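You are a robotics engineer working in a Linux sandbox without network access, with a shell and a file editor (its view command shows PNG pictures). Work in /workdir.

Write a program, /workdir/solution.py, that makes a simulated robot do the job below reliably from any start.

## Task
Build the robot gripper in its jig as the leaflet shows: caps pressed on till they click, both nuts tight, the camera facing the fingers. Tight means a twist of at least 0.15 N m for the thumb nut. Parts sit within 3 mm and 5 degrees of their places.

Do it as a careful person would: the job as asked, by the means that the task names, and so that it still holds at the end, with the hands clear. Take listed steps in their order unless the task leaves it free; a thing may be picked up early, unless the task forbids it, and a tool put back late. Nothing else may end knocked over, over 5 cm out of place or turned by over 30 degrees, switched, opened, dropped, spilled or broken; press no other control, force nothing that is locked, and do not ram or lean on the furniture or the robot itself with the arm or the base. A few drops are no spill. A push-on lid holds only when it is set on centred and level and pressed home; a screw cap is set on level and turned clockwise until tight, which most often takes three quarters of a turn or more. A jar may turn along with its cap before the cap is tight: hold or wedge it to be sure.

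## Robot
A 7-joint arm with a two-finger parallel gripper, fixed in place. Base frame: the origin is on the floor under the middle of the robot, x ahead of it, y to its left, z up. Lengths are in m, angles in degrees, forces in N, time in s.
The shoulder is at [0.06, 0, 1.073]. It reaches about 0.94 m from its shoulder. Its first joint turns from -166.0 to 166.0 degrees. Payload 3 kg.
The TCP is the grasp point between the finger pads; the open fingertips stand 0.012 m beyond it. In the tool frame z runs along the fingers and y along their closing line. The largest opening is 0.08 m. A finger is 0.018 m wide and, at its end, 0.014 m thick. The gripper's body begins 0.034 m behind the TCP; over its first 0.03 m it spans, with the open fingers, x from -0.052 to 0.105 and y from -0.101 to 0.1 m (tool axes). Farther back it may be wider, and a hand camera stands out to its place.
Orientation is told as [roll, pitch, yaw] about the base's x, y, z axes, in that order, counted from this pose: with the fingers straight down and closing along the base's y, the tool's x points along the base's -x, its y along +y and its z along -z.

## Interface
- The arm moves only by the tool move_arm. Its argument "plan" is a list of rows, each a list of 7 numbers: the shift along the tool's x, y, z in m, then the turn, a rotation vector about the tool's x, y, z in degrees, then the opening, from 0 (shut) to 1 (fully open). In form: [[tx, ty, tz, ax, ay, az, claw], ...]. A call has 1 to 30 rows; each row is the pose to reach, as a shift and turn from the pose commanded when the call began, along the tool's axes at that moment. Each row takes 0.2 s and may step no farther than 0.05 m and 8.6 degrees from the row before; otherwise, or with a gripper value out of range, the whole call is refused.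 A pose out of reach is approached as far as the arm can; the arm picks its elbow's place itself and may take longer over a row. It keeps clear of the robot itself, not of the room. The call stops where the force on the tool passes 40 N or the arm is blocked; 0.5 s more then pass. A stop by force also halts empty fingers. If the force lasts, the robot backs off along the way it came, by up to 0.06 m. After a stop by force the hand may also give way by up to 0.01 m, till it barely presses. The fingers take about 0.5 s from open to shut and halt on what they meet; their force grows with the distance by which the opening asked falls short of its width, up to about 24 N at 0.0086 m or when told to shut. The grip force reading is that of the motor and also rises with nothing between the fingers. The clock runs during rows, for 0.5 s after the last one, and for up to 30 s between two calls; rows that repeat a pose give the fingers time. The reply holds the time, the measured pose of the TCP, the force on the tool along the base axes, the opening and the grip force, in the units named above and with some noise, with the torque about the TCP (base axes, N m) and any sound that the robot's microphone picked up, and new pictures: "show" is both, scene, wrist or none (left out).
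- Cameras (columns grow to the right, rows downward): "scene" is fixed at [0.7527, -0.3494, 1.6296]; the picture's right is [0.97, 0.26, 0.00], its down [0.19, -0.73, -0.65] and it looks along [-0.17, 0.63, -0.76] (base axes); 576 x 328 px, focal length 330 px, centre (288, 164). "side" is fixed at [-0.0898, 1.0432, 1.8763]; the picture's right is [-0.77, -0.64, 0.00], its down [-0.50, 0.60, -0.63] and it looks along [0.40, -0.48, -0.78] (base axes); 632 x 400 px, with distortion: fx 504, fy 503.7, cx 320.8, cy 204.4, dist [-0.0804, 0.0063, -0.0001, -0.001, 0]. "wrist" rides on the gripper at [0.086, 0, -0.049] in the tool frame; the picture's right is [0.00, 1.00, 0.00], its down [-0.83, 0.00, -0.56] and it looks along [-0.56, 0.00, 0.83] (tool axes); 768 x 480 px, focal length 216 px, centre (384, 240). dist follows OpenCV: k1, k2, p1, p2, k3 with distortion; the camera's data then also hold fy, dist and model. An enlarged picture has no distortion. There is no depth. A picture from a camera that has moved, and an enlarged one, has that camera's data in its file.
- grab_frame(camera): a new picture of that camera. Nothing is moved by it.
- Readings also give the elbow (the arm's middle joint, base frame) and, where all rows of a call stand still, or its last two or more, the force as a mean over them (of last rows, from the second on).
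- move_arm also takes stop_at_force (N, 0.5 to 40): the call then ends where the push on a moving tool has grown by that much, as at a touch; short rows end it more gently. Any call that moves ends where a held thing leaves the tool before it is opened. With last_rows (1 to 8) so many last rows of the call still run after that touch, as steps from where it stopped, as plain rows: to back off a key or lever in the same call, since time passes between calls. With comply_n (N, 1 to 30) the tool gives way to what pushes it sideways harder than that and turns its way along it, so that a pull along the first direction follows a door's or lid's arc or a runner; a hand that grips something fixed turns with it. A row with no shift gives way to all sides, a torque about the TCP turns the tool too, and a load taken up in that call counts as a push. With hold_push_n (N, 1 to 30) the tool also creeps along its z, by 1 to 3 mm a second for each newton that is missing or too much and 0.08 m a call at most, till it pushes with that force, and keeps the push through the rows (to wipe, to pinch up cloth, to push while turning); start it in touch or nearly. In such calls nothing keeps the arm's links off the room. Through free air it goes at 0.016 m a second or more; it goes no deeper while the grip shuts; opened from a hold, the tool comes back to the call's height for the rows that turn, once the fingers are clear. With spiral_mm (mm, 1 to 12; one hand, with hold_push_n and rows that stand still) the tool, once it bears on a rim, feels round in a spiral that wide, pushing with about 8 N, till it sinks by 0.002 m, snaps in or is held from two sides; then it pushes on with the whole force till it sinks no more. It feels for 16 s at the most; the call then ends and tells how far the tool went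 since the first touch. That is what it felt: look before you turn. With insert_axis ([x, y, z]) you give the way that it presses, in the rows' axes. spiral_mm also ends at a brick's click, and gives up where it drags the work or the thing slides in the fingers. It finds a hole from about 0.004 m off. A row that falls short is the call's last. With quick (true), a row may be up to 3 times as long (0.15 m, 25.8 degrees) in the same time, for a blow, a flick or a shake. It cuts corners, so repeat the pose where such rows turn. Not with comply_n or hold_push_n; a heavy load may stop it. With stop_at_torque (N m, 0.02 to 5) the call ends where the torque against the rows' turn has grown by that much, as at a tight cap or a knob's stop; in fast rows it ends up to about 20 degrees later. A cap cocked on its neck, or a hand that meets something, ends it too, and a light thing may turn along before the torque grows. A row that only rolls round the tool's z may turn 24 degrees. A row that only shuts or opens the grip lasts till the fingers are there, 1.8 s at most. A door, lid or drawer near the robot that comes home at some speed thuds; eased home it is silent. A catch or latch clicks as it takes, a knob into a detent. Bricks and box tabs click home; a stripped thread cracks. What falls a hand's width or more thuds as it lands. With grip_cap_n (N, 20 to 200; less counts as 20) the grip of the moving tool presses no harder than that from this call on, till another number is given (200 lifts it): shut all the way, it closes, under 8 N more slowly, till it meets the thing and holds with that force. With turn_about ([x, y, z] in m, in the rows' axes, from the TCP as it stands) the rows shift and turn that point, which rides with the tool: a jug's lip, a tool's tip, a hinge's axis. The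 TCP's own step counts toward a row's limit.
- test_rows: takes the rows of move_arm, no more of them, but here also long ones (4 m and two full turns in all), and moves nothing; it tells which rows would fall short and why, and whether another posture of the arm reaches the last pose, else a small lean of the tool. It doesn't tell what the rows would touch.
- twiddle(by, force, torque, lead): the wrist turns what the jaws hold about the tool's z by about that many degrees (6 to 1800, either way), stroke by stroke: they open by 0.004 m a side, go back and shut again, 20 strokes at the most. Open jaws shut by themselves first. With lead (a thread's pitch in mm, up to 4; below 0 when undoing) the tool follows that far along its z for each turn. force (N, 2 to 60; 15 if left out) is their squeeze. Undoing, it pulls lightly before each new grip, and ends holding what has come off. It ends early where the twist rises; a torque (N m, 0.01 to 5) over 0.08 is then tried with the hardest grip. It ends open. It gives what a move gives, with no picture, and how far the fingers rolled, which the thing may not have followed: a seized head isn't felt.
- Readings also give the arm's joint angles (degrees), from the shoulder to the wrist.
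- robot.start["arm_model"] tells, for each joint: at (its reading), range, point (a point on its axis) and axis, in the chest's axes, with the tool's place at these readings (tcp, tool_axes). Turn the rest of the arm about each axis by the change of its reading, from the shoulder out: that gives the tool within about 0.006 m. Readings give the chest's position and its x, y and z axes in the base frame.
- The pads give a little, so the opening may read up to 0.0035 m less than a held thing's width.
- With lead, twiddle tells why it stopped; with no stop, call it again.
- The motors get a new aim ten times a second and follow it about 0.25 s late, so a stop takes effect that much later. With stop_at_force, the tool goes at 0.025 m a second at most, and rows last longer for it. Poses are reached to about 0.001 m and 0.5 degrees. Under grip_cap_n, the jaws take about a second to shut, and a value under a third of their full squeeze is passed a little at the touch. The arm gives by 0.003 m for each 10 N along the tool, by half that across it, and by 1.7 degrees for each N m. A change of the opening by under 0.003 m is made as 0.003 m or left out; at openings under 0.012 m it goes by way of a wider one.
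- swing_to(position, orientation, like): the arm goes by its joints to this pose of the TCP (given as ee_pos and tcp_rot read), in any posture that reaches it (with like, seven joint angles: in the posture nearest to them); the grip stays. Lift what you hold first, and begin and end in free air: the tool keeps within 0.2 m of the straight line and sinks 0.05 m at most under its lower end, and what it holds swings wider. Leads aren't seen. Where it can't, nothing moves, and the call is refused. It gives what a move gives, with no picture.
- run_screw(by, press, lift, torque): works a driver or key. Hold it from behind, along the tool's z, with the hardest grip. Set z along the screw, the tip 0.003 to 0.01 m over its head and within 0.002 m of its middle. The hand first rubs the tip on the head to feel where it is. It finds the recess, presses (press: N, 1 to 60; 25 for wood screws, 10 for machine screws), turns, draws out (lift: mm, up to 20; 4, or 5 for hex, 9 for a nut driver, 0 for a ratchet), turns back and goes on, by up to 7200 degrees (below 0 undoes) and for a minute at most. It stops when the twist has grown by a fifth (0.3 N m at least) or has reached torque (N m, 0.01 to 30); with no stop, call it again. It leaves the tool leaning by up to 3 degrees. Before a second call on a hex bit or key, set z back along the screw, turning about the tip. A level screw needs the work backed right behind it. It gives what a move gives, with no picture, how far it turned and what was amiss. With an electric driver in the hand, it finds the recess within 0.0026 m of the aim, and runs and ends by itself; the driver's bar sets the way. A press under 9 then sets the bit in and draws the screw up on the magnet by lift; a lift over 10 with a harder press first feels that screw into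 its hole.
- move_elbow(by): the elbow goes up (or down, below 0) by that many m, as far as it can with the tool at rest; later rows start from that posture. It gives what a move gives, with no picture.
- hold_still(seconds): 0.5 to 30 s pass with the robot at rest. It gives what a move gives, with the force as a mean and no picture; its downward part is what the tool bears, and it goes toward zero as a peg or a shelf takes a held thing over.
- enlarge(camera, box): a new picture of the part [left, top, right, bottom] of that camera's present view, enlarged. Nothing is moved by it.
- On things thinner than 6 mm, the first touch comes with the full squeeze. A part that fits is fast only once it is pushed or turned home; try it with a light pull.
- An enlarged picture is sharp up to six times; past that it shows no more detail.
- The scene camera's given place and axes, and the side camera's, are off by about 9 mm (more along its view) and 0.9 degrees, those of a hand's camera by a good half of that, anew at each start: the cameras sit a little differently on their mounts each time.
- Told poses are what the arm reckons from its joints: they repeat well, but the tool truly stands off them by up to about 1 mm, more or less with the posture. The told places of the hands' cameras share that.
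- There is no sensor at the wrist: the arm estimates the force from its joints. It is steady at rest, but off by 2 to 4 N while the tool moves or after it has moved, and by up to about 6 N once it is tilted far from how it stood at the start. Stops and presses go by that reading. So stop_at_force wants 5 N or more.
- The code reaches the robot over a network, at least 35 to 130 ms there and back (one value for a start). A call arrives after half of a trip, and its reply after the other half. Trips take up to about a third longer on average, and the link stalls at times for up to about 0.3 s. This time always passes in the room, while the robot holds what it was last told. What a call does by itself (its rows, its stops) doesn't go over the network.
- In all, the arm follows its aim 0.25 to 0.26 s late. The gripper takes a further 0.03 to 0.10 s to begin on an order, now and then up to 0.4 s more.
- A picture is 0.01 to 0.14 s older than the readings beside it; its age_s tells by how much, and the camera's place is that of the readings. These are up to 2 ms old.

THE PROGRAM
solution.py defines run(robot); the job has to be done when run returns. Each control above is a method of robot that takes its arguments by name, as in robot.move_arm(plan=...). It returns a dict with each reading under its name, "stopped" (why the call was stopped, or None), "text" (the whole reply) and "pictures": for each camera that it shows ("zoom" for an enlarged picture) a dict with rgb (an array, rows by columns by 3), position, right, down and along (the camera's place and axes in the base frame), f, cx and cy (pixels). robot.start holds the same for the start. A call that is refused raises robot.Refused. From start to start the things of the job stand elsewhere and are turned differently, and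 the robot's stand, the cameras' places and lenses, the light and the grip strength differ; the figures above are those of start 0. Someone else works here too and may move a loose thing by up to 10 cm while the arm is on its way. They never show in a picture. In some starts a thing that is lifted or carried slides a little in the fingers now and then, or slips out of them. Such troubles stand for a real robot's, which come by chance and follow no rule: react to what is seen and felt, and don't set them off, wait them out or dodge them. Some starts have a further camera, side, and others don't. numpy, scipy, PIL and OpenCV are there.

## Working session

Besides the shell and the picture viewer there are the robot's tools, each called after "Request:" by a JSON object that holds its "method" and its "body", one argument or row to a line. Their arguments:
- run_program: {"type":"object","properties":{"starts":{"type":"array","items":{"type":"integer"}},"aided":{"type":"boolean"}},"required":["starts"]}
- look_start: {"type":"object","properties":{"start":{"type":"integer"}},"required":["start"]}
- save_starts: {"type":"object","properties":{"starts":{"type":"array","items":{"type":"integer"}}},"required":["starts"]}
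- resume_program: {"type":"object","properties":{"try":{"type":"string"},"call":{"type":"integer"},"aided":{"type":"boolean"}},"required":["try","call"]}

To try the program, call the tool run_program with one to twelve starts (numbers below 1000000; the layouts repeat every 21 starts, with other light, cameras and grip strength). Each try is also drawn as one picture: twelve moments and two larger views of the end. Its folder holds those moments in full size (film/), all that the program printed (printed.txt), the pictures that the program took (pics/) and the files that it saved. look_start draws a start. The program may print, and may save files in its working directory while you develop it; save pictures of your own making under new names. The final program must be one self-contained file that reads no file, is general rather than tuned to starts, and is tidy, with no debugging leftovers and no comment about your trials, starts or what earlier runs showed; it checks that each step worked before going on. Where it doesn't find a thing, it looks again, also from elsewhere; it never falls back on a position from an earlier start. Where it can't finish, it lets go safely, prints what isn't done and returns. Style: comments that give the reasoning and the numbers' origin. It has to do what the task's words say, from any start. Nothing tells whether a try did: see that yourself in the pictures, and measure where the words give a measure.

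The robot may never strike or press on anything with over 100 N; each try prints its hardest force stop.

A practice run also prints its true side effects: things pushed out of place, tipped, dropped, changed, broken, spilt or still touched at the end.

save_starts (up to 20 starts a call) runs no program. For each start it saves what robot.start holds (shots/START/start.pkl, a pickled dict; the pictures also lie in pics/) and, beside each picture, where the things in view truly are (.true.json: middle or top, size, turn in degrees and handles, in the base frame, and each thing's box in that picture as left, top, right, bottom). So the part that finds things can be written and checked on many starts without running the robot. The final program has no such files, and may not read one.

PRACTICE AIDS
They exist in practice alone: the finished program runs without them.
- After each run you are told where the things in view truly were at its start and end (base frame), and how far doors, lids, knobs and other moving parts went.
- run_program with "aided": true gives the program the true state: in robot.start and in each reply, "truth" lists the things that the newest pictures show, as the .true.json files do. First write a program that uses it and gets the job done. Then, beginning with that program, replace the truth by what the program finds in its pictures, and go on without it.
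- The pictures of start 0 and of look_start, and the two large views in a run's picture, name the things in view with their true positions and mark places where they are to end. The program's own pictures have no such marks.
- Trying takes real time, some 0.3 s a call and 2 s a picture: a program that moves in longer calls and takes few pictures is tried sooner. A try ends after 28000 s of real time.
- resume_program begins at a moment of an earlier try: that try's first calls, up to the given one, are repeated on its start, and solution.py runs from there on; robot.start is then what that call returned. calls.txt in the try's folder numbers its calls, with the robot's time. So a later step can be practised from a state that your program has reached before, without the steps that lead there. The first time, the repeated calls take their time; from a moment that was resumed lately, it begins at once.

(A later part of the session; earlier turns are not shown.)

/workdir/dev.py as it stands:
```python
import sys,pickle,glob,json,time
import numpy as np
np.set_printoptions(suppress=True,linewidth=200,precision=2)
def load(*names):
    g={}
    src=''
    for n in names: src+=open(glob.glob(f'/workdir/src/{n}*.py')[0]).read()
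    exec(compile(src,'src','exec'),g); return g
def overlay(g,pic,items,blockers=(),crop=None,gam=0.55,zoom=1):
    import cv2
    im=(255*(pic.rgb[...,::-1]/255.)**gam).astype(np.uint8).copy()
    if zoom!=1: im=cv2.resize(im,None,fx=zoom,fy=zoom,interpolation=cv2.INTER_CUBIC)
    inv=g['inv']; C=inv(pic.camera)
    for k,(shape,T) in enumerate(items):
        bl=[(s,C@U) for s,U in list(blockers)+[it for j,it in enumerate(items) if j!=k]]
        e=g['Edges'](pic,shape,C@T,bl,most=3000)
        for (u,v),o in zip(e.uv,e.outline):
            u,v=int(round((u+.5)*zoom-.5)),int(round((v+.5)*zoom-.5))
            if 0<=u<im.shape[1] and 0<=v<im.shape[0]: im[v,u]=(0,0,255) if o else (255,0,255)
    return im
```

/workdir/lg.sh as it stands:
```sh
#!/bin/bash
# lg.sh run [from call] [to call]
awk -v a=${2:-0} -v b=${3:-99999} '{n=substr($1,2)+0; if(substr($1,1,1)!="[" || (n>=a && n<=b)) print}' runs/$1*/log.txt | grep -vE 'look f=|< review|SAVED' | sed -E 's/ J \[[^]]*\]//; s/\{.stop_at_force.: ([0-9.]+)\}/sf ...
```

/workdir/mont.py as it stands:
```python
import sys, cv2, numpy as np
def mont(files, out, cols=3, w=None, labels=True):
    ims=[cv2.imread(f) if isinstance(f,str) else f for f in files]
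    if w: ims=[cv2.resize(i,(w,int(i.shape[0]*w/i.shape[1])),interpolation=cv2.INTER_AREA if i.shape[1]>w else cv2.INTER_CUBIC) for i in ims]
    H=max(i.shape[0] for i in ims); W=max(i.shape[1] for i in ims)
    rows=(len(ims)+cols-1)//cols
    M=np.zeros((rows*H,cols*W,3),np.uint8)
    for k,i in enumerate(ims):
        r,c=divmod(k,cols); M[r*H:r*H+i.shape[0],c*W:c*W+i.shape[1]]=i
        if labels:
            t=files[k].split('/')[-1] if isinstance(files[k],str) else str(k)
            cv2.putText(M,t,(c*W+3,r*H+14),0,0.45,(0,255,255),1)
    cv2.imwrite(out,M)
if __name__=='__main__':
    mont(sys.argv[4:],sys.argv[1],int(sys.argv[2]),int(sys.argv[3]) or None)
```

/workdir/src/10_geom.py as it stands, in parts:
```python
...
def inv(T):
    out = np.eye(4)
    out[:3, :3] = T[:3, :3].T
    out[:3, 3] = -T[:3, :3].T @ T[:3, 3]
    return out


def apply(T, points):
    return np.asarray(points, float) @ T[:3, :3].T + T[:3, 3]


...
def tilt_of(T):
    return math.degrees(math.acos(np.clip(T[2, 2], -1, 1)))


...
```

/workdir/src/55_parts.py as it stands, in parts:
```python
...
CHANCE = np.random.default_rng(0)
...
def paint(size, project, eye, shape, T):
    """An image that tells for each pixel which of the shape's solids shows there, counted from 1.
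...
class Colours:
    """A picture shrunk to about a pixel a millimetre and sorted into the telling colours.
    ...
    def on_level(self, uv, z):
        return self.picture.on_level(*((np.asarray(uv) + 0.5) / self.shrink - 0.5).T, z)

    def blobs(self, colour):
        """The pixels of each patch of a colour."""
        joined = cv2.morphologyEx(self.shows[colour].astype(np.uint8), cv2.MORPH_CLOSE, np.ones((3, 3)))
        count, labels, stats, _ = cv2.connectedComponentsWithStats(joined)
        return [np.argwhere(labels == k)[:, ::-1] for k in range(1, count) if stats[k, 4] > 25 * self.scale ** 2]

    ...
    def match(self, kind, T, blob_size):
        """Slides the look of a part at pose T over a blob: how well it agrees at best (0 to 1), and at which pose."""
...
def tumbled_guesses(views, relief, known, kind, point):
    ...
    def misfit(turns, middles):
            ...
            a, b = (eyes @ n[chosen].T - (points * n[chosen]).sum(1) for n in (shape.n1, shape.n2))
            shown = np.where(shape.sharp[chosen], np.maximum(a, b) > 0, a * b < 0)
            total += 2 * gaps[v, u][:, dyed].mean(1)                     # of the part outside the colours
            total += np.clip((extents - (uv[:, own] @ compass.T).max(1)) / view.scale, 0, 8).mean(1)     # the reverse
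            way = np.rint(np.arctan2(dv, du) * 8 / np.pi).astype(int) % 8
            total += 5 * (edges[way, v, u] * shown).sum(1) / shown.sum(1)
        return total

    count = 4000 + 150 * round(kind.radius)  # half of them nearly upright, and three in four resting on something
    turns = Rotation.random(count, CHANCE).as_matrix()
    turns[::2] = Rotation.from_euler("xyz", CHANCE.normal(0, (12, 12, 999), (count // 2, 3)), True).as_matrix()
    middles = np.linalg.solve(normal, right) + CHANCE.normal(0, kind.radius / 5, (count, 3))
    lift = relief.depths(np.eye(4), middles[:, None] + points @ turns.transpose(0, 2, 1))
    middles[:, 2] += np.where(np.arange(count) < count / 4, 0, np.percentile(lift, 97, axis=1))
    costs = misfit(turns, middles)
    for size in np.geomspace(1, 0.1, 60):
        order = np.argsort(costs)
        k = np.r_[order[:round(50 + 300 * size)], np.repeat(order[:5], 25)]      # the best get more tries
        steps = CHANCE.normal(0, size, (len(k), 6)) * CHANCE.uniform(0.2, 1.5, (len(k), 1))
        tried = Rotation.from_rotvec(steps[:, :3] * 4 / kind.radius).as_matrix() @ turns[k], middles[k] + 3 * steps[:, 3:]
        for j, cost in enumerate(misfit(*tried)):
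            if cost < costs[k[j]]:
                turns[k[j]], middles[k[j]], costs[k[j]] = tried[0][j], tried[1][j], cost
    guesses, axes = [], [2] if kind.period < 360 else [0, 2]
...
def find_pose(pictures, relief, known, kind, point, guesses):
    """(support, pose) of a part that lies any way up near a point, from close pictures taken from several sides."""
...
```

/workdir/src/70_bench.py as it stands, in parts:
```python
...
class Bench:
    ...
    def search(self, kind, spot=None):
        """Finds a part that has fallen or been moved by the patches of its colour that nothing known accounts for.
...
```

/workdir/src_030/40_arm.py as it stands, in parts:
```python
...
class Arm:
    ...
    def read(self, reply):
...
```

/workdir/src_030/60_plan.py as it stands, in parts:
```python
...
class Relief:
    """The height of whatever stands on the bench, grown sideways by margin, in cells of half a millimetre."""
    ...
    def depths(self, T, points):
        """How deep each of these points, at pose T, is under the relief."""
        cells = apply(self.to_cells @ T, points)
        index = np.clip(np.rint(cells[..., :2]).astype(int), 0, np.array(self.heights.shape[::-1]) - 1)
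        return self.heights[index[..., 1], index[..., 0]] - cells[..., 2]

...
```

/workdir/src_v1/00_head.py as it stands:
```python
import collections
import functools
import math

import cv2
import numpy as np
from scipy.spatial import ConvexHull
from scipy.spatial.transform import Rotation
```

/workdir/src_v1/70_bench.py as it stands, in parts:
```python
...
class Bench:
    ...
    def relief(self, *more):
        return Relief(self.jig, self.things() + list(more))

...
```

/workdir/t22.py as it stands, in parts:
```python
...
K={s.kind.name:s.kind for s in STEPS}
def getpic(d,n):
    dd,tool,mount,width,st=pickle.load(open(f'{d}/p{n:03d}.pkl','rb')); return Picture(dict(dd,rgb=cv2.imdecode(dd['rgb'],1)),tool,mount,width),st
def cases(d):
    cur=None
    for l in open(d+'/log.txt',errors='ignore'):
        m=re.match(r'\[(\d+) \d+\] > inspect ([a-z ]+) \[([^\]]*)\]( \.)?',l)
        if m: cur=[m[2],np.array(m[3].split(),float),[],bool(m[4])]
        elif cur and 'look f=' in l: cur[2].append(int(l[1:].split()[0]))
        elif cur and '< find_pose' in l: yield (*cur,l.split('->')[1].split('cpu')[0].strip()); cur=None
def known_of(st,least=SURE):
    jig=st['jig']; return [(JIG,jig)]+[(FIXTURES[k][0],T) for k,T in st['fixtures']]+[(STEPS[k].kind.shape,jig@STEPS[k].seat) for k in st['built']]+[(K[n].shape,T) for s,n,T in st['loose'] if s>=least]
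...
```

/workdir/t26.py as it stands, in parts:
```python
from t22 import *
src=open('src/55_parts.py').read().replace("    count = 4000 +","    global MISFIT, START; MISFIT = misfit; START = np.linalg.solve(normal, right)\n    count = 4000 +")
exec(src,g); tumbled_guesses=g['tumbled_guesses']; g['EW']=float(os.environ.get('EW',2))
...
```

```bash
cd /workdir && W=200 ./lg.sh 031_start22 110 125 | grep -aE '\] [<>] |fit sup|SITS' | cut -c1-200;  W=200 ./lg.sh 031_start25 66 78 | grep -aE '\] [<>] |fit sup|SITS' | cut -c1-200; cat src/30_fit.py
```

```text
[112 446] < insert servo -> True
[113 448] < measure . . -> .
[113 448] fit sup 0.79 share 0.78 n 758 x [ 0.28 -0.34 0.69 -0.02 -0.08 -0.04 -0.21 0.27 0.2 ] err [0.06 0.07 0.06 0.05 0.05 0.05]
[113 448] > inspect servo [ 7.8 -29.7 42.3] .
[120 473] < find_pose servo -> (0.54, [ 7.7 -30.5 13.7 0.1 0.8])
[120 473] fit sup 0.81 share 0.83 n 1597 x [ 0.02 0.87 -0.89 0.94 0.41 0.15 0. 0. 0. 0. 0. 0. 0. 0. 0. ] err [0.07 0.06 0.1 0.32 0.34 0.17]
[120 473] fit sup 0.80 share 0.82 n 1570 x [-0.56 0.04 0.01 0.31 0.63 0.06 0. 0. 0. 0. 0. 0. 0. 0. 0. ] err [0.07 0.07 0.1 0.33 0.35 0.18]
[120 473] fit sup 0.54 share 0.58 n 1106 x [-0.03 -0.04 -0.19 -0.35 0.19 -0.05 -0.02 -0.04 0.12 0.05 0.13 0.04 -0.03 -0.08 -0.17] err [0.24 0.24 0.32 0.21 0.21 0.1 ]
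[120 473] < inspect servo [ 7.8 -29.7 42.3] . -> None
[120 473] SITS servo True [ 0.19 -1. 0.9 ] yaw -0.1 tilt 0.7
[120 473] < check servo -> True
[120 473] fit sup 0.59 share 0.72 n 369 x [-0.58 -0.84 0.9 -0.67 0.23 -0.11] err [0.2 0.16 0.25 0.37 0.39 0.3 ]
[120 473] < do servo -> None
[120 473] > do pinion
[120 474] < next_part pinion -> pinion 0.75 [-119.3 -120.6 0. 77.1 0. ]
[120 474] > pick pinion 0.75 [-119.3 -120.6 0. 77.1 0. ]
[123 487] < refit pinion 0.75 [-119.3 -120.6 0. 77.1 0. ] . . -> pinion 1.00 [-119.8 -120.2 -0.7 77.3 0. ]
[123 487] fit sup 0.79 share 0.71 n 496 x [ 0.13 0.4 -0.74 0. 0. 0.05] err [0.06 0.16 0.26 0. 0. 0.18]
[123 487] fit sup 0.78 share 0.70 n 490 x [-0.04 0.58 -0.72 0. 0. 0.31] err [0.06 0.16 0.26 0. 0. 0.18]
[123 487] < confirm pinion 0.75 [-119.3 -120.6 0. 77.1 0. ] -> pinion 1.00 [-119.8 -120.2 -0.7 77.3 0. ]
[68 296] < insert servo -> True
[69 297] < measure . . -> .
[69 297] fit sup 0.86 share 0.84 n 798 x [ 0.36 -0.56 0.27 -0.08 -0.08 -0.02 0.06 0.27 -0. ] err [0.07 0.07 0.05 0.04 0.05 0.05]
[69 297] > inspect servo [ 8.2 -29.9 41.9] .
[76 325] < find_pose servo -> (0.65, [ 8.3 -30.3 13.3 0. 0.9])
[76 325] fit sup 0.84 share 0.87 n 1673 x [ 0.22 0.83 -0.93 0.64 0.86 -0.03 0. 0. 0. 0. 0. 0. 0. 0. 0. ] err [0.06 0.06 0.09 0.31 0.31 0.17]
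[76 325] fit sup 0.83 share 0.86 n 1643 x [-0.16 0.02 0.05 0.32 0.72 0.1 0. 0. 0. 0. 0. 0. 0. 0. 0. ] err [0.06 0.06 0.09 0.31 0.31 0.17]
[76 325] fit sup 0.65 share 0.68 n 1289 x [-0.03 0.04 -0.22 -0.28 0.27 -0.06 -0.03 -0.2 0.07 0.15 0.15 -0.13 -0.12 0.05 0.06] err [0.24 0.24 0.29 0.19 0.19 0.09]
[76 325] < inspect servo [ 8.2 -29.9 41.9] . -> servo 1.00 [ 8.3 -30.3 13.3 0. 0.9]
[76 325] SITS servo True [-0.17 -0.09 -0.17] yaw 0.0 tilt 1.0
[76 325] < check servo -> True
[76 325] fit sup 0.59 share 0.74 n 391 x [-0.38 -0.82 0.98 -0.35 -0.14 0.13] err [0.18 0.15 0.21 0.25 0.26 0.26]
[76 325] < do servo -> None
[76 325] > do pinion
[76 332] < next_part pinion -> pinion 0.70 [-177.4 168.4 0. 92.5 0. ]
[76 332] > pick pinion 0.70 [-177.4 168.4 0. 92.5 0. ]
[78 342] < refit pinion 0.70 [-177.4 168.4 0. 92.5 0. ] . . -> pinion 1.00 [-178.6 168.2 -0.5 92.8 0. ]
[78 342] fit sup 0.82 share 0.76 n 534 x [-0.02 0.22 -0.47 0. 0. -0.15] err [0.03 0.16 0.25 0. 0. 0.15]
[78 342] fit sup 0.81 share 0.75 n 527 x [-1. 0.69 -0.45 0. 0. 0.28] err [0.03 0.16 0.25 0. 0. 0.15]
[78 342] < confirm pinion 0.70 [-177.4 168.4 0. 92.5 0. ] -> pinion 1.00 [-178.6 168.2 -0.5 92.8 0. ]
# ---------------------------------------------------------------- fitting shapes to pictures

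class Picture:
    """A picture of the hand's camera, with the tool's pose, the camera's pose and the jaws' opening at that moment."""

    def __init__(self, data, tool, mount, width):
        self.rgb, self.f, self.cx, self.cy = data["rgb"], data["f"], data["cx"] - 0.5, data["cy"] - 0.5
        self.tool, self.camera, self.width = tool, tool @ mount, width
        self.size = np.array(self.rgb.shape[1::-1])
        self.jaws = jaws_shape(round(width)), tool
        self._blurred = {}

    def blockers(self, things):
        """These things, each a shape and its pose, and the robot's own fingers, in the camera's axes."""
        return [(shape, inv(self.camera) @ T) for shape, T in things + [self.jaws]]

    def blurred(self, sigma):
        """The picture with its shadows lifted (black parts have edges too) and blurred by about sigma pixels."""
        step = max(0, round(2 * math.log2(max(sigma, 0.1))))
        if step not in self._blurred:
            lifted = np.sqrt((self.rgb.astype(np.float32) + 8) / 263)
            self._blurred[step] = cv2.GaussianBlur(lifted, (0, 0), 0.9 * 2 ** (step / 2))
        return self._blurred[step]

    def pixels(self, seen):
        """Where points given in the camera's axes lie in the picture."""
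        return seen[..., :2] * (self.f / np.maximum(seen[..., 2:], 1.0)) + (self.cx, self.cy)

    def project(self, points):
        return self.pixels(apply(inv(self.camera), points))

    def on_level(self, u, v, z):
        """Where the rays through these pixels meet the height z."""
        rays = np.stack([u - self.cx, v - self.cy, self.f + 0 * u], -1) @ self.camera[:3, :3].T
        return self.camera[:3, 3] + rays * (z - self.camera[2, 3]) / np.minimum(rays[..., 2:], -1.0)

    def inside(self, uv, margin=0.0):
        return ((uv >= margin) & (uv <= self.size - 1 - margin)).all(-1)


def sample(image, uv):
    """The image's colours at an array of positions."""
    flat = uv.reshape(-1, 2).astype(np.float32)
    grid = np.r_[flat, np.zeros((-len(flat) % 1024, 2), np.float32)].reshape(-1, 1024, 2)
    out = cv2.remap(image, grid, None, cv2.INTER_LINEAR, borderMode=cv2.BORDER_REPLICATE)
    return out.reshape(grid.shape[0] * 1024, -1)[:len(flat)].reshape(*uv.shape[:-1], -1)


class Edges:
    """The edge samples of a shape that a picture should show. T and the blockers' poses are in the camera's axes."""

    def __init__(self, picture, shape, T, blockers=(), most=700):
        eye = inv(T)[:3, 3]
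        view = eye - shape.points
        view /= np.linalg.norm(view, axis=1, keepdims=True)
        a, b = (shape.n1 * view).sum(1), (shape.n2 * view).sum(1)
        i = np.flatnonzero(np.where(shape.sharp, np.maximum(a, b) > 0.05, a * b < 0))
        seen = apply(T, shape.points[i])
        i = i[(seen[:, 2] > 20) & picture.inside(picture.pixels(seen), 4)]
        i = i[~shape.hides(eye, shape.points[i], -0.03)]
        for other, U in blockers:
            back = inv(U)
            i = i[~other.hides(back[:3, 3], apply(back @ T, shape.points[i]), 0.3)]
        if len(i) > most:
            i = i[np.linspace(0, len(i) - 1, most).astype(int)]
        self.picture, self.T, self.points = picture, T, shape.points[i]
        self.outline = (a * b < 0)[i] & ~shape.crease[i]
        self.tangents = shape.tangents[i]
        self.aim(T)

    def aim(self, T):
        seen = apply(T, self.points)
        self.uv = self.picture.pixels(seen)
        along = self.picture.pixels(seen + 0.1 * self.tangents @ T[:3, :3].T) - self.uv
        self.along = along / np.maximum(np.linalg.norm(along, axis=1, keepdims=True), 1e-9)
        self.across = self.along[:, ::-1] * (1, -1)
        self.scale = self.picture.f / float(np.median(seen[:, 2])) if len(seen) else 1.0     # pixels per mm

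    def match(self, reach):
        """Look across each sample, up to reach mm, for the nearest clear step in colour."""
        span = max(reach * self.scale, 2.5)
        step = max(span / 10, 0.8)
        n = int(span / step) + 2
        offsets = np.arange(-n, n + 1) * step
        line = self.uv[:, None] + offsets[:, None] * self.across[:, None]
        image = self.picture.blurred(step * 0.8)
        profile = sum(sample(image, line + side * 1.8 * step * self.along[:, None]) for side in (-1, 0, 1)) / 3
        slope = np.linalg.norm(profile[:, 2:] - profile[:, :-2], axis=2)
        mid, rows = slope[:, 1:-1], np.arange(len(slope))
        floor = max(0.008, 2.0 * float(np.percentile(slope, 25)))
        peak = (mid >= slope[:, :-2]) & (mid > slope[:, 2:]) & (mid > floor)
        score = peak * np.sqrt(mid) * np.exp(-0.7 * (offsets[2:-2] / span) ** 2)
        k = score.argmax(1)
        left, top, right = slope[rows, k], slope[rows, k + 1], slope[rows, k + 2]
        shift = offsets[k + 2] + step * np.clip(0.5 * (right - left) / np.maximum(2 * top - left - right, 1e-9), -1, 1)
        self.found = self.uv + shift[:, None] * self.across
        self.weight = peak[rows, k] * np.clip(top / (floor + 0.04), 0, 1) * np.where(self.outline, 1.0, 0.5)

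    def misses(self, T):
        """By how many mm each sample misses the step that was found for it."""
        return ((self.picture.pixels(apply(T, self.points)) - self.found) * self.across).sum(1) / self.scale


class Fit:
    """Moves shapes until their edges lie on the pictures' edges.

    sights: (picture, shape, place, blockers), where place(x) is the shape's pose in the camera's axes.
    spread: how far each of the unknowns x may be from zero. reaches: the search widths in mm, wide to narrow.
    Results: x; support, the share of the outline that was found where it should be; share and count, the same
    for all edges; merit, their product, by which to choose between fits that show different amounts of a shape.
    """

    def __init__(self, sights, spread, reaches=(2.0, 1.2, 0.7, 0.45), start=None):
        spread = np.asarray(spread, float)
        free = np.flatnonzero(spread > 0)
        x = np.zeros(len(spread)) if start is None else np.array(start, float)
        prior = np.diag(1 / spread[free] ** 2)
        normal, self.support, self.share, self.count, self.merit = prior, 0.0, 0.0, 0, 0.0
        every = [None] * len(sights)
        for reach in reaches:
            for k, (picture, shape, place, blockers) in enumerate(sights):
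                T = place(x)
                if every[k] is None or np.abs(untwist(inv(every[k].T) @ T)).max() > 1.5:
                    every[k] = Edges(picture, shape, T, blockers)
                every[k].aim(T)
            self.seen = [(edges, sight[2]) for edges, sight in zip(every, sights) if len(edges.points) > 5]
            if not self.seen:
                break
            for edges, _ in self.seen:
                edges.match(reach)
            weight = np.concatenate([edges.weight for edges, _ in self.seen])
            width = np.concatenate([np.full(len(edges.points), max(reach / 3, 0.7 / edges.scale))
                                    for edges, _ in self.seen])
            base = self._misses(x)
            slopes = np.stack([(self._misses(x + 0.01 * np.eye(len(x))[k]) - base) / 0.01 for k in free], 1)
            move = np.zeros(len(free))
            for _ in range(6):
                # Neighbouring samples err alike, so each counts as only a part of a measurement.
                w = 0.3 * weight / width ** 2 / (1 + ((base + slopes @ move) / width) ** 2) ** 2
                normal = slopes.T @ (w[:, None] * slopes) + prior
                move = -np.linalg.solve(normal, slopes.T @ (w * base) + prior @ x[free])
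            x[free] += move
            outline = np.concatenate([edges.outline for edges, _ in self.seen])
            hit = (weight > 0) & (np.abs(self._misses(x)) < np.maximum(0.3, 1.4 * width))
            self.support = float(hit[outline].sum() / max(outline.sum(), 1))
            self.share, self.count, self.merit = float(hit.mean()), int(hit.sum()), hit.mean() * hit.sum()
        self.x, self.error = x, np.zeros(len(x))
        self.error[free] = np.sqrt(np.diag(np.linalg.inv(normal)))

    def _misses(self, x):
        return np.concatenate([edges.misses(place(x)) for edges, place in self.seen])
```

```bash
cd /workdir && (dmesg 2>/dev/null | grep -ai -E 'oom|killed' | tail -5); cat > t31.py <<'EOF'
import resource,sys
from t22 import *
rss=lambda:resource.getrusage(resource.RUSAGE_SELF).ru_maxrss//1024
print('loaded',rss())
for run,call in (('031_start19',49),('031_start19',200),('031_start19',366)):
    d='runs/'+run
    for name,pt,ns,guessed,old in cases(d):
        if ns[-1]!=call: continue
        ps=[getpic(d,n) for n in ns]; st=ps[-1][1]; ps=[p for p,_ in ps]; jig=st['jig']; kn=known_of(st); t=time.process_time()
        r=Relief(jig,kn); print('relief',rss())
        sup,T=find_pose(ps,r,kn,K[name],apply(jig,pt),[]); print(name,sup,rss(),'%.1fs'%(time.process_time()-t))
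EOF
python t31.py; cat src/00_head.py; sed -n 95,201p src/10_geom.py
```

```text
loaded 103
relief 118
frame 0.801665404996215 851 7.6s
relief 851
blue gear link 0.8055335968379447 851 6.5s
relief 851
cap 0.997907949790795 851 3.8s
import collections
import functools
import itertools
import math

import cv2
import numpy as np
from scipy.sparse import coo_matrix, csgraph
from scipy.spatial import ConvexHull
from scipy.spatial.transform import Rotation



def box(x0, x1, y0, y1, z0, z1):
    return prism(rect(x0, x1, y0, y1), z0, z1)


def cushion(core, r):
    """A box grown by r, with round edges."""
    arc = [heading(angle) for angle in (0, 30, 60, 90)]
    octant = np.array([(*(around * up[0]), up[1]) for around in arc for up in arc[:3]] + [(0, 0, 1)])
    return np.concatenate([corner + r * np.sign(corner - core.mean(0)) * octant for corner in core])


def rod(x, y, r, z0, z1):
    return prism(ring(x, y, r), z0, z1)


def pin(x, y, r, z0, z1, taper, bevel):
    """A rod whose last `taper` mm narrow by `bevel` mm all round."""
    return np.r_[rod(x, y, r, z0, z1 - taper), level(ring(x, y, r - bevel), z1)]


def bore(x, y, r, *heights):
    return [level(ring(x, y, r), z) for z in heights]


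def lying_rod(r, y0, y1, z):
    return rod(0, z, r, y0, y1)[:, [0, 2, 1]]


class Shape:
    """Solids and rims, with their edges cut into samples that can be looked for in a picture."""

    def __init__(self, solids, rims=()):
        self.colours = [colour for colour, _ in solids]
        self.solids = [np.asarray(points, float) for _, points in solids]
        self.corners = np.concatenate(self.solids + list(rims))
        self.centres = np.array([(s.min(0) + s.max(0)) / 2 for s in self.solids])
        self.radii = np.array([np.linalg.norm(s - c, axis=1).max() for s, c in zip(self.solids, self.centres)])
        self.planes, edges, first = [], [], 0
        for k, points in enumerate(self.solids):
            hull = ConvexHull(points)
            self.planes.append(np.unique(hull.equations.round(5), axis=0))
            normals = hull.equations[:, :3]
            for i, neighbours in enumerate(hull.neighbors):
                for corner, j in enumerate(neighbours):
                    if j > i and normals[i] @ normals[j] < 0.9999:
                        a, b = np.delete(hull.simplices[i], corner) + first
                        edges.append((a, b, k, normals[i], normals[j]))
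            first += len(points)
        for rim in rims:
            for i, p in enumerate(rim):
                j = (i + 1) % len(rim)
                inward = np.cross([0, 0, 1], rim[j] - p)
                face = np.array([0, 0, 1.0 if p[2] > 0 else -1.0])
                edges.append((first + i, first + j, -1, face, inward / np.linalg.norm(inward)))
            first += len(rim)
        self._sample(*(np.array(column) for column in zip(*edges)))

    def _sample(self, a, b, owner, n1, n2):
        length = np.linalg.norm(self.corners[b] - self.corners[a], axis=1)
        step = np.clip(np.ptp(self.corners, axis=0).max() / 90, 0.5, 1.5)
        count = np.maximum(1, np.round(length / step)).astype(int)
        e = np.repeat(np.arange(len(a)), count)
        t = (np.concatenate([np.arange(n) for n in count]) + 0.5) / count[e]
        a, b, owner, n1, n2 = a[e], b[e], owner[e], n1[e], n2[e]
        along = self.corners[b] - self.corners[a]
        points = self.corners[a] + along * t[:, None]
        # Where two solids join flush, or one is sunk in the other, there is no edge to be seen.
        cos = (n1 * n2).sum(1, keepdims=True)
        sin = np.sqrt(np.maximum(1 - cos ** 2, 1e-6))
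        covered1 = self.contains(points + 0.1 * n1 - 0.1 * (n2 - cos * n1) / sin)
        covered2 = self.contains(points + 0.1 * n2 - 0.1 * (n1 - cos * n2) / sin)
        crease = (covered1 ^ covered2) & self.contains(points + 0.1 * (n1 + n2))
        keep = (owner < 0) | ~(covered1 | covered2) | crease
        self.ends, self.share, self.owner = np.c_[a, b][keep], t[keep], owner[keep]
        self.points, self.tangents = points[keep], (along / length[e, None])[keep]
        self.n1, self.n2, self.crease = n1[keep], n2[keep], crease[keep]
        self.sharp = cos[keep, 0] < 0.8      # flatter edges belong to a round face and show only in outline

    def contains(self, points, margin=0.0):
        inside = np.zeros(len(points), bool)
        for planes, centre, radius in zip(self.planes, self.centres, self.radii):
            near = np.flatnonzero(((points - centre) ** 2).sum(1) < (radius + margin) ** 2)
            inside[near] |= (points[near] @ planes[:, :3].T + planes[:, 3]).max(1) < margin
        return inside

    def hides(self, eye, points, margin):
        """Which points does this shape, grown by margin, hide from the eye?"""
        rays = points - eye
        reach = np.linalg.norm(rays, axis=1)
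        rays = rays / reach[:, None]
        offsets = self.centres - eye
        near = (offsets ** 2).sum(1) - (rays @ offsets.T) ** 2 < (self.radii + abs(margin)) ** 2
        hidden = np.zeros(len(points), bool)
        for k in np.flatnonzero(near.any(0)):
            if self.colours[k] == "clear":
                continue
            i = np.flatnonzero(near[:, k] & ~hidden)
            planes = self.planes[k]
            slope = rays[i] @ planes[:, :3].T
            cut = (margin - planes[:, :3] @ eye - planes[:, 3]) / np.where(np.abs(slope) < 1e-9, 1e-9, slope)
            enter = np.where(slope <= -1e-9, cut, 0).max(1)
            leave = np.where(slope > -1e-9, cut, np.inf).min(1)
            hidden[i] = (enter < leave) & (enter < reach[i] - 0.3 - 3 * max(margin, 0))
        return hidden
```

```bash
cd /workdir && cp -r src src_031 && python - <<'EOF'
import re
p='src/55_parts.py'; s=open(p).read()
old=s[s.index("    count = 4000 + 150 * round(kind.radius)"):s.index("    for size in np.geomspace(1, 0.1, 60):")]
new='''    def random_poses(count):                 # half of them nearly upright, and three in four resting on something
        turns = Rotation.random(count, CHANCE).as_matrix()
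        turns[::2] = Rotation.from_euler("xyz", CHANCE.normal(0, (12, 12, 999), (count // 2, 3)), True).as_matrix()
        middles = np.linalg.solve(normal, right) + CHANCE.normal(0, kind.radius / 5, (count, 3))
        lift = relief.depths(np.eye(4), middles[:, None] + points @ turns.transpose(0, 2, 1))
        middles[count // 4:, 2] += np.percentile(lift[count // 4:], 97, axis=1)
        return turns, middles, misfit(turns, middles)

    turns, middles, costs = map(np.concatenate, zip(*(random_poses(400) for _ in range(10 + round(kind.radius / 3)))))
'''
s=s.replace(old,new); open(p,'w').write(s)
EOF
python t31.py
cat > t32.py <<'EOF'
"""stats of black leads in search pictures"""
from t22 import *
for d in sorted(glob.glob('runs/03[01]_*')):
    L=open(d+'/log.txt',errors='ignore').read().split('\n'); cur=None
    for l in L:
        m=re.match(r'\[(\d+) \d+\] > search (cap|servo|frame|cover)',l)
        if m: cur=[m[2],[],True]
        elif cur and '> inspect' in l: cur[2]=False
        elif cur and cur[2] and 'look f=' in l: cur[1].append(int(l[1:].split()[0]))
        elif cur and '< search' in l:
            kind=K[cur[0]]; m=re.search(r'1\.00 \[([^\]]*)\]',l); res=np.array(m[1].split(),float)[:3] if m else None
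            print(d[5:],cur[0],cur[1],'->',res)
            for n in cur[1]:
                p,st=getpic(d,n); jig=st['jig']; kn=known_of(st); c=Colours(p,jig,kn)
                small=cv2.resize(p.rgb,None,fx=c.shrink,fy=c.shrink,interpolation=cv2.INTER_AREA).max(2).astype(float)
                white=np.percentile(small[c.open['black']>0],75); out=[]
                dist=cv2.distanceTransform(cv2.morphologyEx(c.shows['black'].astype(np.uint8),cv2.MORPH_CLOSE,np.ones((3,3))),cv2.DIST_L2,3)/c.scale
                for b in c.blobs('black'):
                    odd=math.log(len(b)/c.scale**2/kind.area); pt=apply(inv(jig),c.on_level(b.mean(0),c.table+6))
                    th=dist[b[:,1],b[:,0]].max()
                    if abs(odd)<2 and th>2.5: out.append('(%d,%d) o%.1f t%.1f l%.2f'%(*pt[:2],odd,th,np.percentile(small[b[:,1],b[:,0]],30)/white))
                print('    ',n,'; '.join(out))
            cur=None
EOF
python t32.py 2>&1 | cut -c1-260 | grep -av '^ *[0-9]* $' | head -120
```

```text
loaded 103
relief 118
frame 0.801665404996215 218 6.2s
relief 218
blue gear link 0.8071146245059289 218 5.4s
relief 218
cap 1.0 218 3.3s
030_start1 servo [87] -> [-222.5  -50.4   -0.2]
     87 (23,-93) o-1.8 t3.9 l0.36; (-10,-92) o-1.0 t3.6 l0.36; (-228,-47) o0.5 t17.1 l0.22
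030_start5 cover [562] -> [410.2  33.6   1. ]
     562 (89,17) o1.5 t8.0 l0.54; (56,68) o0.5 t11.0 l0.29; (429,37) o0.2 t11.0 l0.18; (40,128) o-2.0 t3.4 l0.37; (115,287) o0.9 t18.6 l0.31
030_start8 frame [55] -> None
     55 (-35,-25) o0.4 t27.2 l0.14
030_start8 frame [105, 106, 108, 109, 111, 112, 114, 115] -> None
     108 (-20,-32) o0.6 t29.1 l0.16
     109 (-21,6) o-0.3 t25.4 l0.15
     111 (-47,-30) o0.6 t31.0 l0.20
     112 (-14,5) o-0.8 t31.0 l0.22
030_start8 frame [211, 212, 214, 215, 217, 218, 220, 221] -> [-31.9 -11.6  39.8]
     214 (-32,-29) o0.6 t30.1 l0.16
     215 (-33,5) o-0.2 t29.6 l0.16
     217 (-57,-26) o0.5 t35.1 l0.25
     218 (-20,9) o-1.1 t13.5 l0.22
031_start15 frame [51, 52, 54, 55, 57, 58, 60, 61] -> [-168.    -0.4   -0.2]
     51 (-181,-12) o0.0 t27.6 l0.23
     54 (-163,-16) o0.4 t27.8 l0.27
     55 (-164,8) o-0.2 t27.5 l0.29
     57 (-113,-10) o-1.6 t21.7 l0.18
031_start16 frame [44] -> [-109.   -10.7   13.9]
     44 (-100,-14) o0.2 t32.6 l0.18
031_start16 servo [77] -> [-218.4  -16.2   -0.1]
     77 (-11,-92) o-0.9 t3.6 l0.34; (-97,-150) o-0.6 t3.6 l0.41; (-223,-13) o0.5 t15.3 l0.19
031_start18 frame [44] -> [-192.5   18.2   -0.2]
     44 (-192,3) o0.1 t21.6 l0.21
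031_start18 frame [61] -> [-155.8   -7.1   -0.3]
     61 (-156,-21) o0.0 t20.9 l0.23
031_start19 frame [43] -> [-299.4  113.4   -0.5]
     43 (-86,74) o-1.9 t5.6 l0.52; (-301,99) o0.1 t21.3 l0.16
031_start19 servo [77] -> [  -8.9 -123.7   -0.7]
     77 (-11,-117) o0.6 t14.5 l0.25
031_start19 cap [360] -> [ 220.7 -146.2   11.7]
     360 (220,-145) o0.3 t9.4 l0.21; (7,-59) o0.9 t9.0 l0.22; (45,28) o-1.2 t2.8 l0.37; (30,52) o-2.0 t2.8 l0.39
031_start19 cap [380] -> [ 209.3 -155.6    7.5]
     380 (209,-149) o0.3 t8.8 l0.22; (-79,-91) o-1.6 t2.8 l0.37; (5,-60) o1.3 t12.0 l0.21; (43,26) o-0.5 t4.2 l0.35; (58,59) o-0.9 t3.8 l0.34
031_start19 cap [400] -> [ 208.8 -135.7   -0.4]
     400 (208,-135) o0.3 t8.9 l0.28; (-12,-91) o-1.0 t2.8 l0.48; (-79,-91) o-1.6 t2.8 l0.34; (5,-62) o1.3 t11.3 l0.21; (43,24) o-0.5 t4.2 l0.36; (57,63) o-0.6 t3.4 l0.34; (345,103) o-0.6 t5.9 l0.14
031_start19 cap [426, 427, 429, 430, 432, 433, 435, 436] -> [  1.3 -61.   64.6]
     426 (-348,-150) o-0.8 t3.3 l0.33
     429 (-334,-150) o-0.3 t3.5 l0.44; (-38,21) o-0.7 t3.3 l0.28; (-18,53) o-1.0 t4.0 l0.27
     430 (-37,21) o-1.0 t2.7 l0.26; (-17,51) o-1.5 t3.1 l0.28
     432 (-78,-92) o-1.2 t3.2 l0.36; (21,-93) o-0.7 t4.0 l0.41; (-9,-92) o0.4 t4.3 l0.42; (7,-66) o-0.1 t5.7 l0.31; (43,21) o0.2 t5.6 l0.34; (59,52) o-0.1 t5.7 l0.37; (-26,62) o-0.3 t6.7 l0.42
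     433 (44,20) o0.2 t4.8 l0.33; (56,66) o0.9 t7.2 l0.41; (-27,101) o1.3 t6.8 l0.38; (345,108) o0.3 t9.2 l0.22; (42,127) o-0.7 t3.2 l0.45
     435 (464,-70) o-1.5 t3.2 l0.39
     436 (347,108) o0.2 t8.8 l0.26
031_start22 servo [89] -> [ -79.7 -122.1   -0.8]
     89 (40,-104) o-1.5 t5.2 l0.35; (32,-57) o-1.4 t5.9 l0.22; (5,-77) o-1.9 t4.1 l0.39; (-80,-118) o0.6 t15.4 l0.32
031_start24 cap [298] -> [62.1 53.8 20.7]
     298 (21,-93) o-0.8 t3.8 l0.44; (3,-93) o-0.7 t3.4 l0.43; (8,-67) o-0.3 t4.8 l0.24; (52,-27) o0.4 t3.4 l0.27; (-78,-93) o-1.5 t2.8 l0.39; (216,66) o0.6 t10.6 l0.13; (44,17) o-0.2 t5.9 l0.25; (53,83) o1.1 t6.7 l0.37; (-27,101) o1.1 t5.6 l0.39; (76,143) o-1.
031_start24 cap [347] -> [127.2  70.1  -0. ]
     347 (21,-94) o-0.7 t3.8 l0.47; (46,-1) o1.1 t7.3 l0.24; (-78,-94) o-1.2 t3.4 l0.36; (216,66) o0.6 t10.7 l0.15; (127,69) o0.3 t8.8 l0.21; (51,80) o0.5 t6.2 l0.34; (-29,97) o1.4 t6.7 l0.36; (43,127) o-0.1 t4.8 l0.43; (76,142) o-1.8 t2.8 l0.44; (306,359) o-0
031_start24 cap [391] -> [-19.5  54.4  21.2]
     391 (-231,251) o0.2 t4.7 l0.42
031_start24 cap [419, 420, 422, 423, 425, 426, 428, 429] -> [334.  274.6  93.7]
     422 (79,-92) o-1.0 t4.0 l0.32; (23,-93) o-0.5 t4.1 l0.34; (-8,-93) o0.6 t5.0 l0.32; (-39,23) o-0.3 t3.6 l0.36; (-18,53) o-0.8 t4.4 l0.26
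     423 (-18,53) o-0.8 t4.2 l0.27
     425 (-78,-93) o-1.3 t3.2 l0.37; (21,-93) o-1.0 t2.8 l0.42; (7,-66) o-0.3 t5.0 l0.21; (43,21) o0.3 t6.0 l0.32; (60,55) o0.4 t6.8 l0.33; (-32,66) o-1.0 t5.0 l0.26; (216,63) o-0.1 t9.5 l0.18
     426 (43,20) o0.3 t5.7 l0.26; (54,84) o1.5 t8.0 l0.36; (216,66) o0.3 t9.1 l0.19; (-27,100) o1.3 t6.7 l0.36
     428 (218,65) o0.3 t12.1 l0.17
     429 (223,66) o-0.4 t8.4 l0.18
031_start29 servo [91] -> [-324.9 -129.7   18.5]
     91 (-5,-53) o-0.4 t11.5 l0.32; (-314,-136) o0.3 t12.4 l0.13; (-325,51) o-2.0 t3.0 l0.42
031_start30 cap [276] -> [127.4 215.1  -0.3]
     276 (47,4) o-1.1 t3.8 l0.28; (-87,-3) o0.1 t3.0 l0.40; (27,28) o0.3 t5.9 l0.15; (-17,45) o0.3 t7.1 l0.18; (-40,60) o0.8 t8.3 l0.13; (-28,109) o1.7 t8.5 l0.27; (-87,91) o-0.5 t3.0 l0.40; (76,142) o-1.3 t3.4 l0.33; (126,214) o0.4 t9.4 l0.17; (-273,240) o0.1
031_start30 cap [314] -> [336.9 157.   -0.4]
     314 (54,66) o1.9 t11.2 l0.25; (32,58) o-0.4 t5.0 l0.33; (40,128) o0.4 t5.5 l0.39; (72,142) o-1.5 t2.9 l0.34; (336,156) o0.2 t8.2 l0.19
031_start30 cap [361] -> [ 115.4 -154.9   -0.1]
     361 (114,-154) o0.3 t8.8 l0.20; (-77,-90) o-1.5 t2.8 l0.35; (-9,-91) o0.1 t3.4 l0.39; (21,-91) o-1.0 t3.4 l0.39; (76,-90) o-1.6 t2.8 l0.34; (15,-58) o0.5 t6.3 l0.21
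031_start30 cap [407] -> [ 479.7 -129.4   -0.2]
     407 (479,-129) o0.4 t9.5 l0.27; (89,130) o-0.2 t6.7 l0.51; (298,135) o-1.5 t2.7 l0.52
031_start35 frame [44] -> [-65.6 -21.1  23.9]
     44 (-74,-36) o0.0 t24.0 l0.16
031_start35 frame [93] -> [-66.9 -25.1  23.7]
     93 (-69,-39) o0.2 t26.6 l0.14
031_start35 frame [117] -> [-67.  -29.4  23.6]
     117 (-68,-45) o0.2 t26.8 l0.13
031_start35 servo [166] -> [-235.3  -52.4   -0.3]
     166 (-3,-91) o-1.7 t2.5 l0.35; (-86,-19) o-0.5 t3.3 l0.49; (-240,-48) o0.3 t12.7 l0.21
031_start35 cap [406] -> [149.8  63.2   0.1]
     406 (21,-93) o-0.7 t2.9 l0.41; (-79,-93) o-1.1 t3.4 l0.33; (7,-67) o-0.6 t4.9 l0.34; (41,21) o0.2 t4.8 l0.30; (149,63) o0.3 t9.2 l0.21; (56,65) o0.9 t7.8 l0.39; (-30,97) o1.0 t5.6 l0.37; (-217,29) o0.1 t4.3 l0.45; (41,127) o-0.9 t2.9 l0.43; (308,267) o1.4
031_start38 frame [44] -> [-146.6  -11.6   -0.3]
     44 (-141,-28) o0.2 t22.7 l0.25
031_start38 cap [299] -> [58.1 37.7 77.4]
     299 (282,-12) o-1.3 t3.0 l0.39; (22,-93) o-0.7 t3.8 l0.45; (-6,-94) o0.1 t3.0 l0.44; (8,-68) o-0.1 t6.7 l0.32; (-77,-93) o-1.3 t2.8 l0.32; (112,39) o0.5 t8.8 l0.20; (43,17) o-0.1 t4.9 l0.32; (59,57) o-0.1 t4.4 l0.39; (-27,94) o0.6 t4.0 l0.36; (42,122) o-0
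031_start38 cap [310] -> [58.2 38.  77.2]
     310 (22,-93) o-0.7 t3.8 l0.45; (-6,-93) o0.3 t3.8 l0.44; (7,-67) o-0.1 t6.6 l0.32; (52,-26) o0.3 t2.8 l0.38; (-77,-93) o-1.3 t3.4 l0.35; (112,39) o0.6 t8.9 l0.20; (44,18) o-0.2 t5.4 l0.33; (59,58) o-0.3 t4.2 l0.40; (-27,95) o0.5 t3.9 l0.38; (216,315) o-1.
031_start38 cap [328] -> [117.3  41.3   7.1]
     328 (282,-12) o-1.3 t3.0 l0.38; (22,-93) o-0.7 t3.8 l0.47; (-8,-93) o0.4 t3.8 l0.43; (7,-67) o-0.1 t6.7 l0.31; (-78,-93) o-1.4 t2.8 l0.35; (112,39) o0.5 t8.9 l0.20; (45,20) o-0.2 t4.9 l0.34; (59,59) o-0.4 t4.0 l0.39; (-27,96) o0.4 t3.8 l0.39
031_start38 cap [380] -> [204.2  37.    6.5]
     380 (74,-93) o-1.4 t2.9 l0.36; (22,-93) o-0.6 t4.0 l0.43; (-7,-93) o0.3 t4.0 l0.41; (-77,-93) o-1.2 t2.9 l0.35; (8,-67) o0.5 t8.1 l0.28; (51,-29) o0.2 t3.0 l0.30; (210,35) o0.1 t7.8 l0.22; (35,23) o1.0 t8.1 l0.24; (56,62) o0.7 t6.1 l0.34; (-27,104) o0.1 t
031_start38 cap [399] -> [272.9 -37.1  11.2]
     399 (74,-92) o-1.5 t2.9 l0.34; (22,-93) o-0.7 t3.9 l0.49; (-6,-92) o0.2 t3.0 l0.46; (7,-66) o0.7 t9.1 l0.28; (273,-36) o0.3 t9.1 l0.25; (33,25) o1.0 t7.8 l0.27; (55,63) o0.6 t6.8 l0.34; (-27,111) o-1.5 t3.0 l0.42
031_start38 cap [421] -> [ 452.3 -135.1    6.6]
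     421 (91,-14) o0.9 t7.4 l0.49; (453,-129) o0.2 t8.4 l0.26; (128,56) o-1.0 t3.0 l0.45; (91,132) o-0.7 t4.3 l0.51
031_start38 cap [486] -> [ 357.4 -146.3    6.5]
     486 (71,-65) o1.4 t3.0 l0.47; (-16,-92) o-2.0 t3.0 l0.52; (1,-92) o-0.4 t3.9 l0.49; (352,-144) o0.2 t7.1 l0.27; (22,-92) o-1.2 t2.9 l0.49; (3,-60) o1.5 t12.4 l0.30; (41,6) o1.2 t6.8 l0.34; (57,60) o0.5 t7.2 l0.36
031_start38 cap [507] -> [ 389.  -137.9   -1.1]
     507 (84,-61) o1.4 t4.0 l0.53; (389,-138) o0.3 t9.1 l0.31; (38,9) o1.3 t8.5 l0.34; (56,61) o0.5 t6.9 l0.37; (89,134) o-1.4 t2.9 l0.53
031_start38 cap [546] -> [ 448.3 -136.9   -1.1]
     546 (91,-13) o1.1 t8.0 l0.51; (448,-137) o0.3 t9.0 l0.31; (128,56) o-1.1 t3.0 l0.45; (91,134) o-0.9 t4.0 l0.52
031_start38 cover [639] -> [119.2   9.6   7.1]
     639 (22,-93) o-1.5 t3.9 l0.44; (-8,-93) o-0.4 t4.9 l0.39; (6,-65) o-0.8 t7.0 l0.29; (44,7) o0.1 t6.0 l0.32; (138,9) o0.2 t5.7 l0.27; (56,63) o-0.5 t5.7 l0.36; (-26,113) o-0.4 t5.3 l0.41
```

```bash
cd /workdir && cat > t33.py <<'EOF'
"""colour agreement of logged find_pose results"""
from t22 import *
for d in sorted(glob.glob('runs/031_*')):
    for name,pt,ns,guessed,old in cases(d):
        if name not in sys.argv[1:]: continue
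        ps=[getpic(d,n) for n in ns]; st=ps[-1][1]; ps=[p for p,_ in ps]; jig=st['jig']; kn=known_of(st); kind=K[name]
        sup,T=find_pose(ps,Relief(jig,kn),kn,kind,apply(jig,pt),[])
        if T is None: continue
        out=[]
        for p in ps:
            c=Colours(p,jig,kn); size=c.open['black'].shape[::-1]
            look=(np.array(['',*kind.shape.colours])==kind.colour)[paint(size,c.project,c.eye,kind.shape,T)]
            out.append((c.shows[kind.colour][look].sum()/max(look.sum(),1),c.open[kind.colour][look].mean()))
        U=inv(jig)@T
        print(d[9:],ns[-1],name,'G' if guessed else '','%.2f'%sup,np.r_[U[:3,3],tilt_of(U)].round(0),'shows',np.array(out)[:,0],'open',np.array(out)[:,1],flush=True)
EOF
python t33.py cap cover servo
```

```text
start16 83 servo  0.86 [-218.  -16.   -0.    0.] shows [0.95 0.91 0.97] open [1. 1. 1.]
start19 83 servo  0.77 [  -9. -124.   -1.    0.] shows [0.9  0.87 0.95] open [1. 1. 1.]
start19 366 cap  1.00 [ 221. -146.   12.  180.] shows [0.97 0.96 0.94] open [1. 1. 1.]
start19 386 cap  0.97 [ 209. -156.    8.   90.] shows [0.93 0.95 0.96] open [1. 1. 1.]
start19 406 cap  1.00 [ 209. -136.   -0.    0.] shows [0.96 0.96 0.96] open [1. 1. 1.]
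start19 442 cap  0.06 [ 55. -40.   9.  64.] shows [0.   0.   0.04] open [0.   0.28 0.29]
start19 449 cap  0.22 [ 54.  51.  18. 104.] shows [0.   0.46 0.49] open [0.01 0.79 0.6 ]
start19 456 cap  0.45 [  1. -61.  64. 108.] shows [0. 0. 0.] open [0. 0. 0.]
start22 95 servo  0.85 [ -80. -122.   -1.    0.] shows [0.94 0.94 0.98] open [1. 1. 1.]
start22 120 servo G 0.36 [ -8. -32.  60.  99.] shows [0.01 0.   0.  ] open [0.01 0.   0.01]
start24 304 cap  0.61 [ 40.   5.  45. 123.] shows [0. 0. 0.] open [0.16 0.04 0.  ]
start24 311 cap  0.23 [ 49. -40.  13.  87.] shows [0.   0.26 0.48] open [0.   0.58 0.59]
start24 318 cap  0.64 [ 62.  54.  21. 117.] shows [0.   0.77 0.8 ] open [0.   1.   0.81]
start24 353 cap  1.00 [127.  70.  -0.   0.] shows [0.93 0.95 0.93] open [1. 1. 1.]
start24 398 cap  0.36 [-234.  264.   73.   98.] shows [0.   0.   0.01] open [0. 1. 1.]
start24 416 cap  0.57 [-18.  61.  14.  78.] shows [0. 0. 1.] open [0. 0. 1.]
start24 436 cap  0.75 [334. 275.  92. 102.] shows [0.   0.   0.09] open [nan nan  1.]
start25 76 servo G 0.25 [  6. -55.  22.  80.] shows [0.04 0.16 0.01] open [0.32 0.5  0.11]
start29 97 servo  0.86 [-325. -130.   19.   76.] shows [0.87 0.94 0.78] open [1. 1. 1.]
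start30 283 cap  0.97 [127. 215.  -0.   0.] shows [0.96 0.95 0.94] open [1. 1. 1.]
start30 320 cap  0.99 [337. 157.  -0.   0.] shows [0.95 0.95 0.96] open [1. 1. 1.]
start30 367 cap  1.00 [ 115. -155.   -0.    0.] shows [0.95 0.94 0.94] open [1. 1. 1.]
start30 414 cap  1.00 [ 480. -129.   -0.    0.] shows [0.96 0.96 0.93] open [1. 1. 1.]
start35 172 servo  0.91 [-235.  -52.   -0.    0.] shows [0.89 0.98 0.97] open [1. 1. 1.]
start35 412 cap  1.00 [150.  63.   0.   0.] shows [0.93 0.94 0.92] open [1. 1. 1.]
start38 305 cap  0.66 [ 64.  33.  74. 150.] shows [0.42 0.02 0.  ] open [0.48 0.02  nan]
start38 316 cap  0.37 [74. 24. 19. 97.] shows [0. 0. 0.] open [0.94 1.   1.  ]
start38 323 cap  0.59 [66. 32. 70. 58.] shows [0.45 0.   0.  ] open [0.57 0.    nan]
start38 334 cap  0.38 [73. 33. 15. 96.] shows [0.   0.   0.01] open [0.55 1.   1.  ]
start38 341 cap  0.16 [ 43. -53.  23. 110.] shows [0. 0. 0.] open [0.   0.   0.12]
start38 348 cap  0.70 [66. 33. 69. 58.] shows [0.43 0.   0.  ] open [0.55 0.01  nan]
start38 357 cap  0.35 [69. 52. 21. 91.] shows [0.   0.01 0.51] open [0.   0.6  0.72]
start38 364 cap  0.98 [117.  41.   7.  90.] shows [0.97 0.99 0.94] open [1. 1. 1.]
start38 386 cap  1.00 [204.  37.   7.  90.] shows [0.95 0.96 0.94] open [1. 1. 1.]
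start38 405 cap  0.99 [273. -37.  11. 180.] shows [0.96 0.96 0.93] open [1.   1.   0.98]
start38 427 cap  0.96 [ 452. -135.    7.   90.] shows [0.94 0.95 0.93] open [1. 1. 1.]
start38 492 cap  1.00 [ 357. -146.    6.   87.] shows [0.95 0.96 0.95] open [1. 1. 1.]
start38 513 cap  1.00 [ 389. -138.   -1.    0.] shows [0.95 0.94 0.95] open [1. 1. 1.]
start38 552 cap  1.00 [ 448. -137.   -1.    0.] shows [0.95 0.93 0.95] open [1. 1. 1.]
start38 645 cover  0.81 [119.  10.   7.  10.] shows [0.95 0.91 0.93] open [1. 1. 1.]/workdir/t33.py:13: RuntimeWarning: Mean of empty slice.
  out.append((c.shows[kind.colour][look].sum()/max(look.sum(),1),c.open[kind.colour][look].mean()))
numpy/_core/_methods.py:144: RuntimeWarning: invalid value encountered in divide
  ret = ret.dtype.type(ret / rcount)
```

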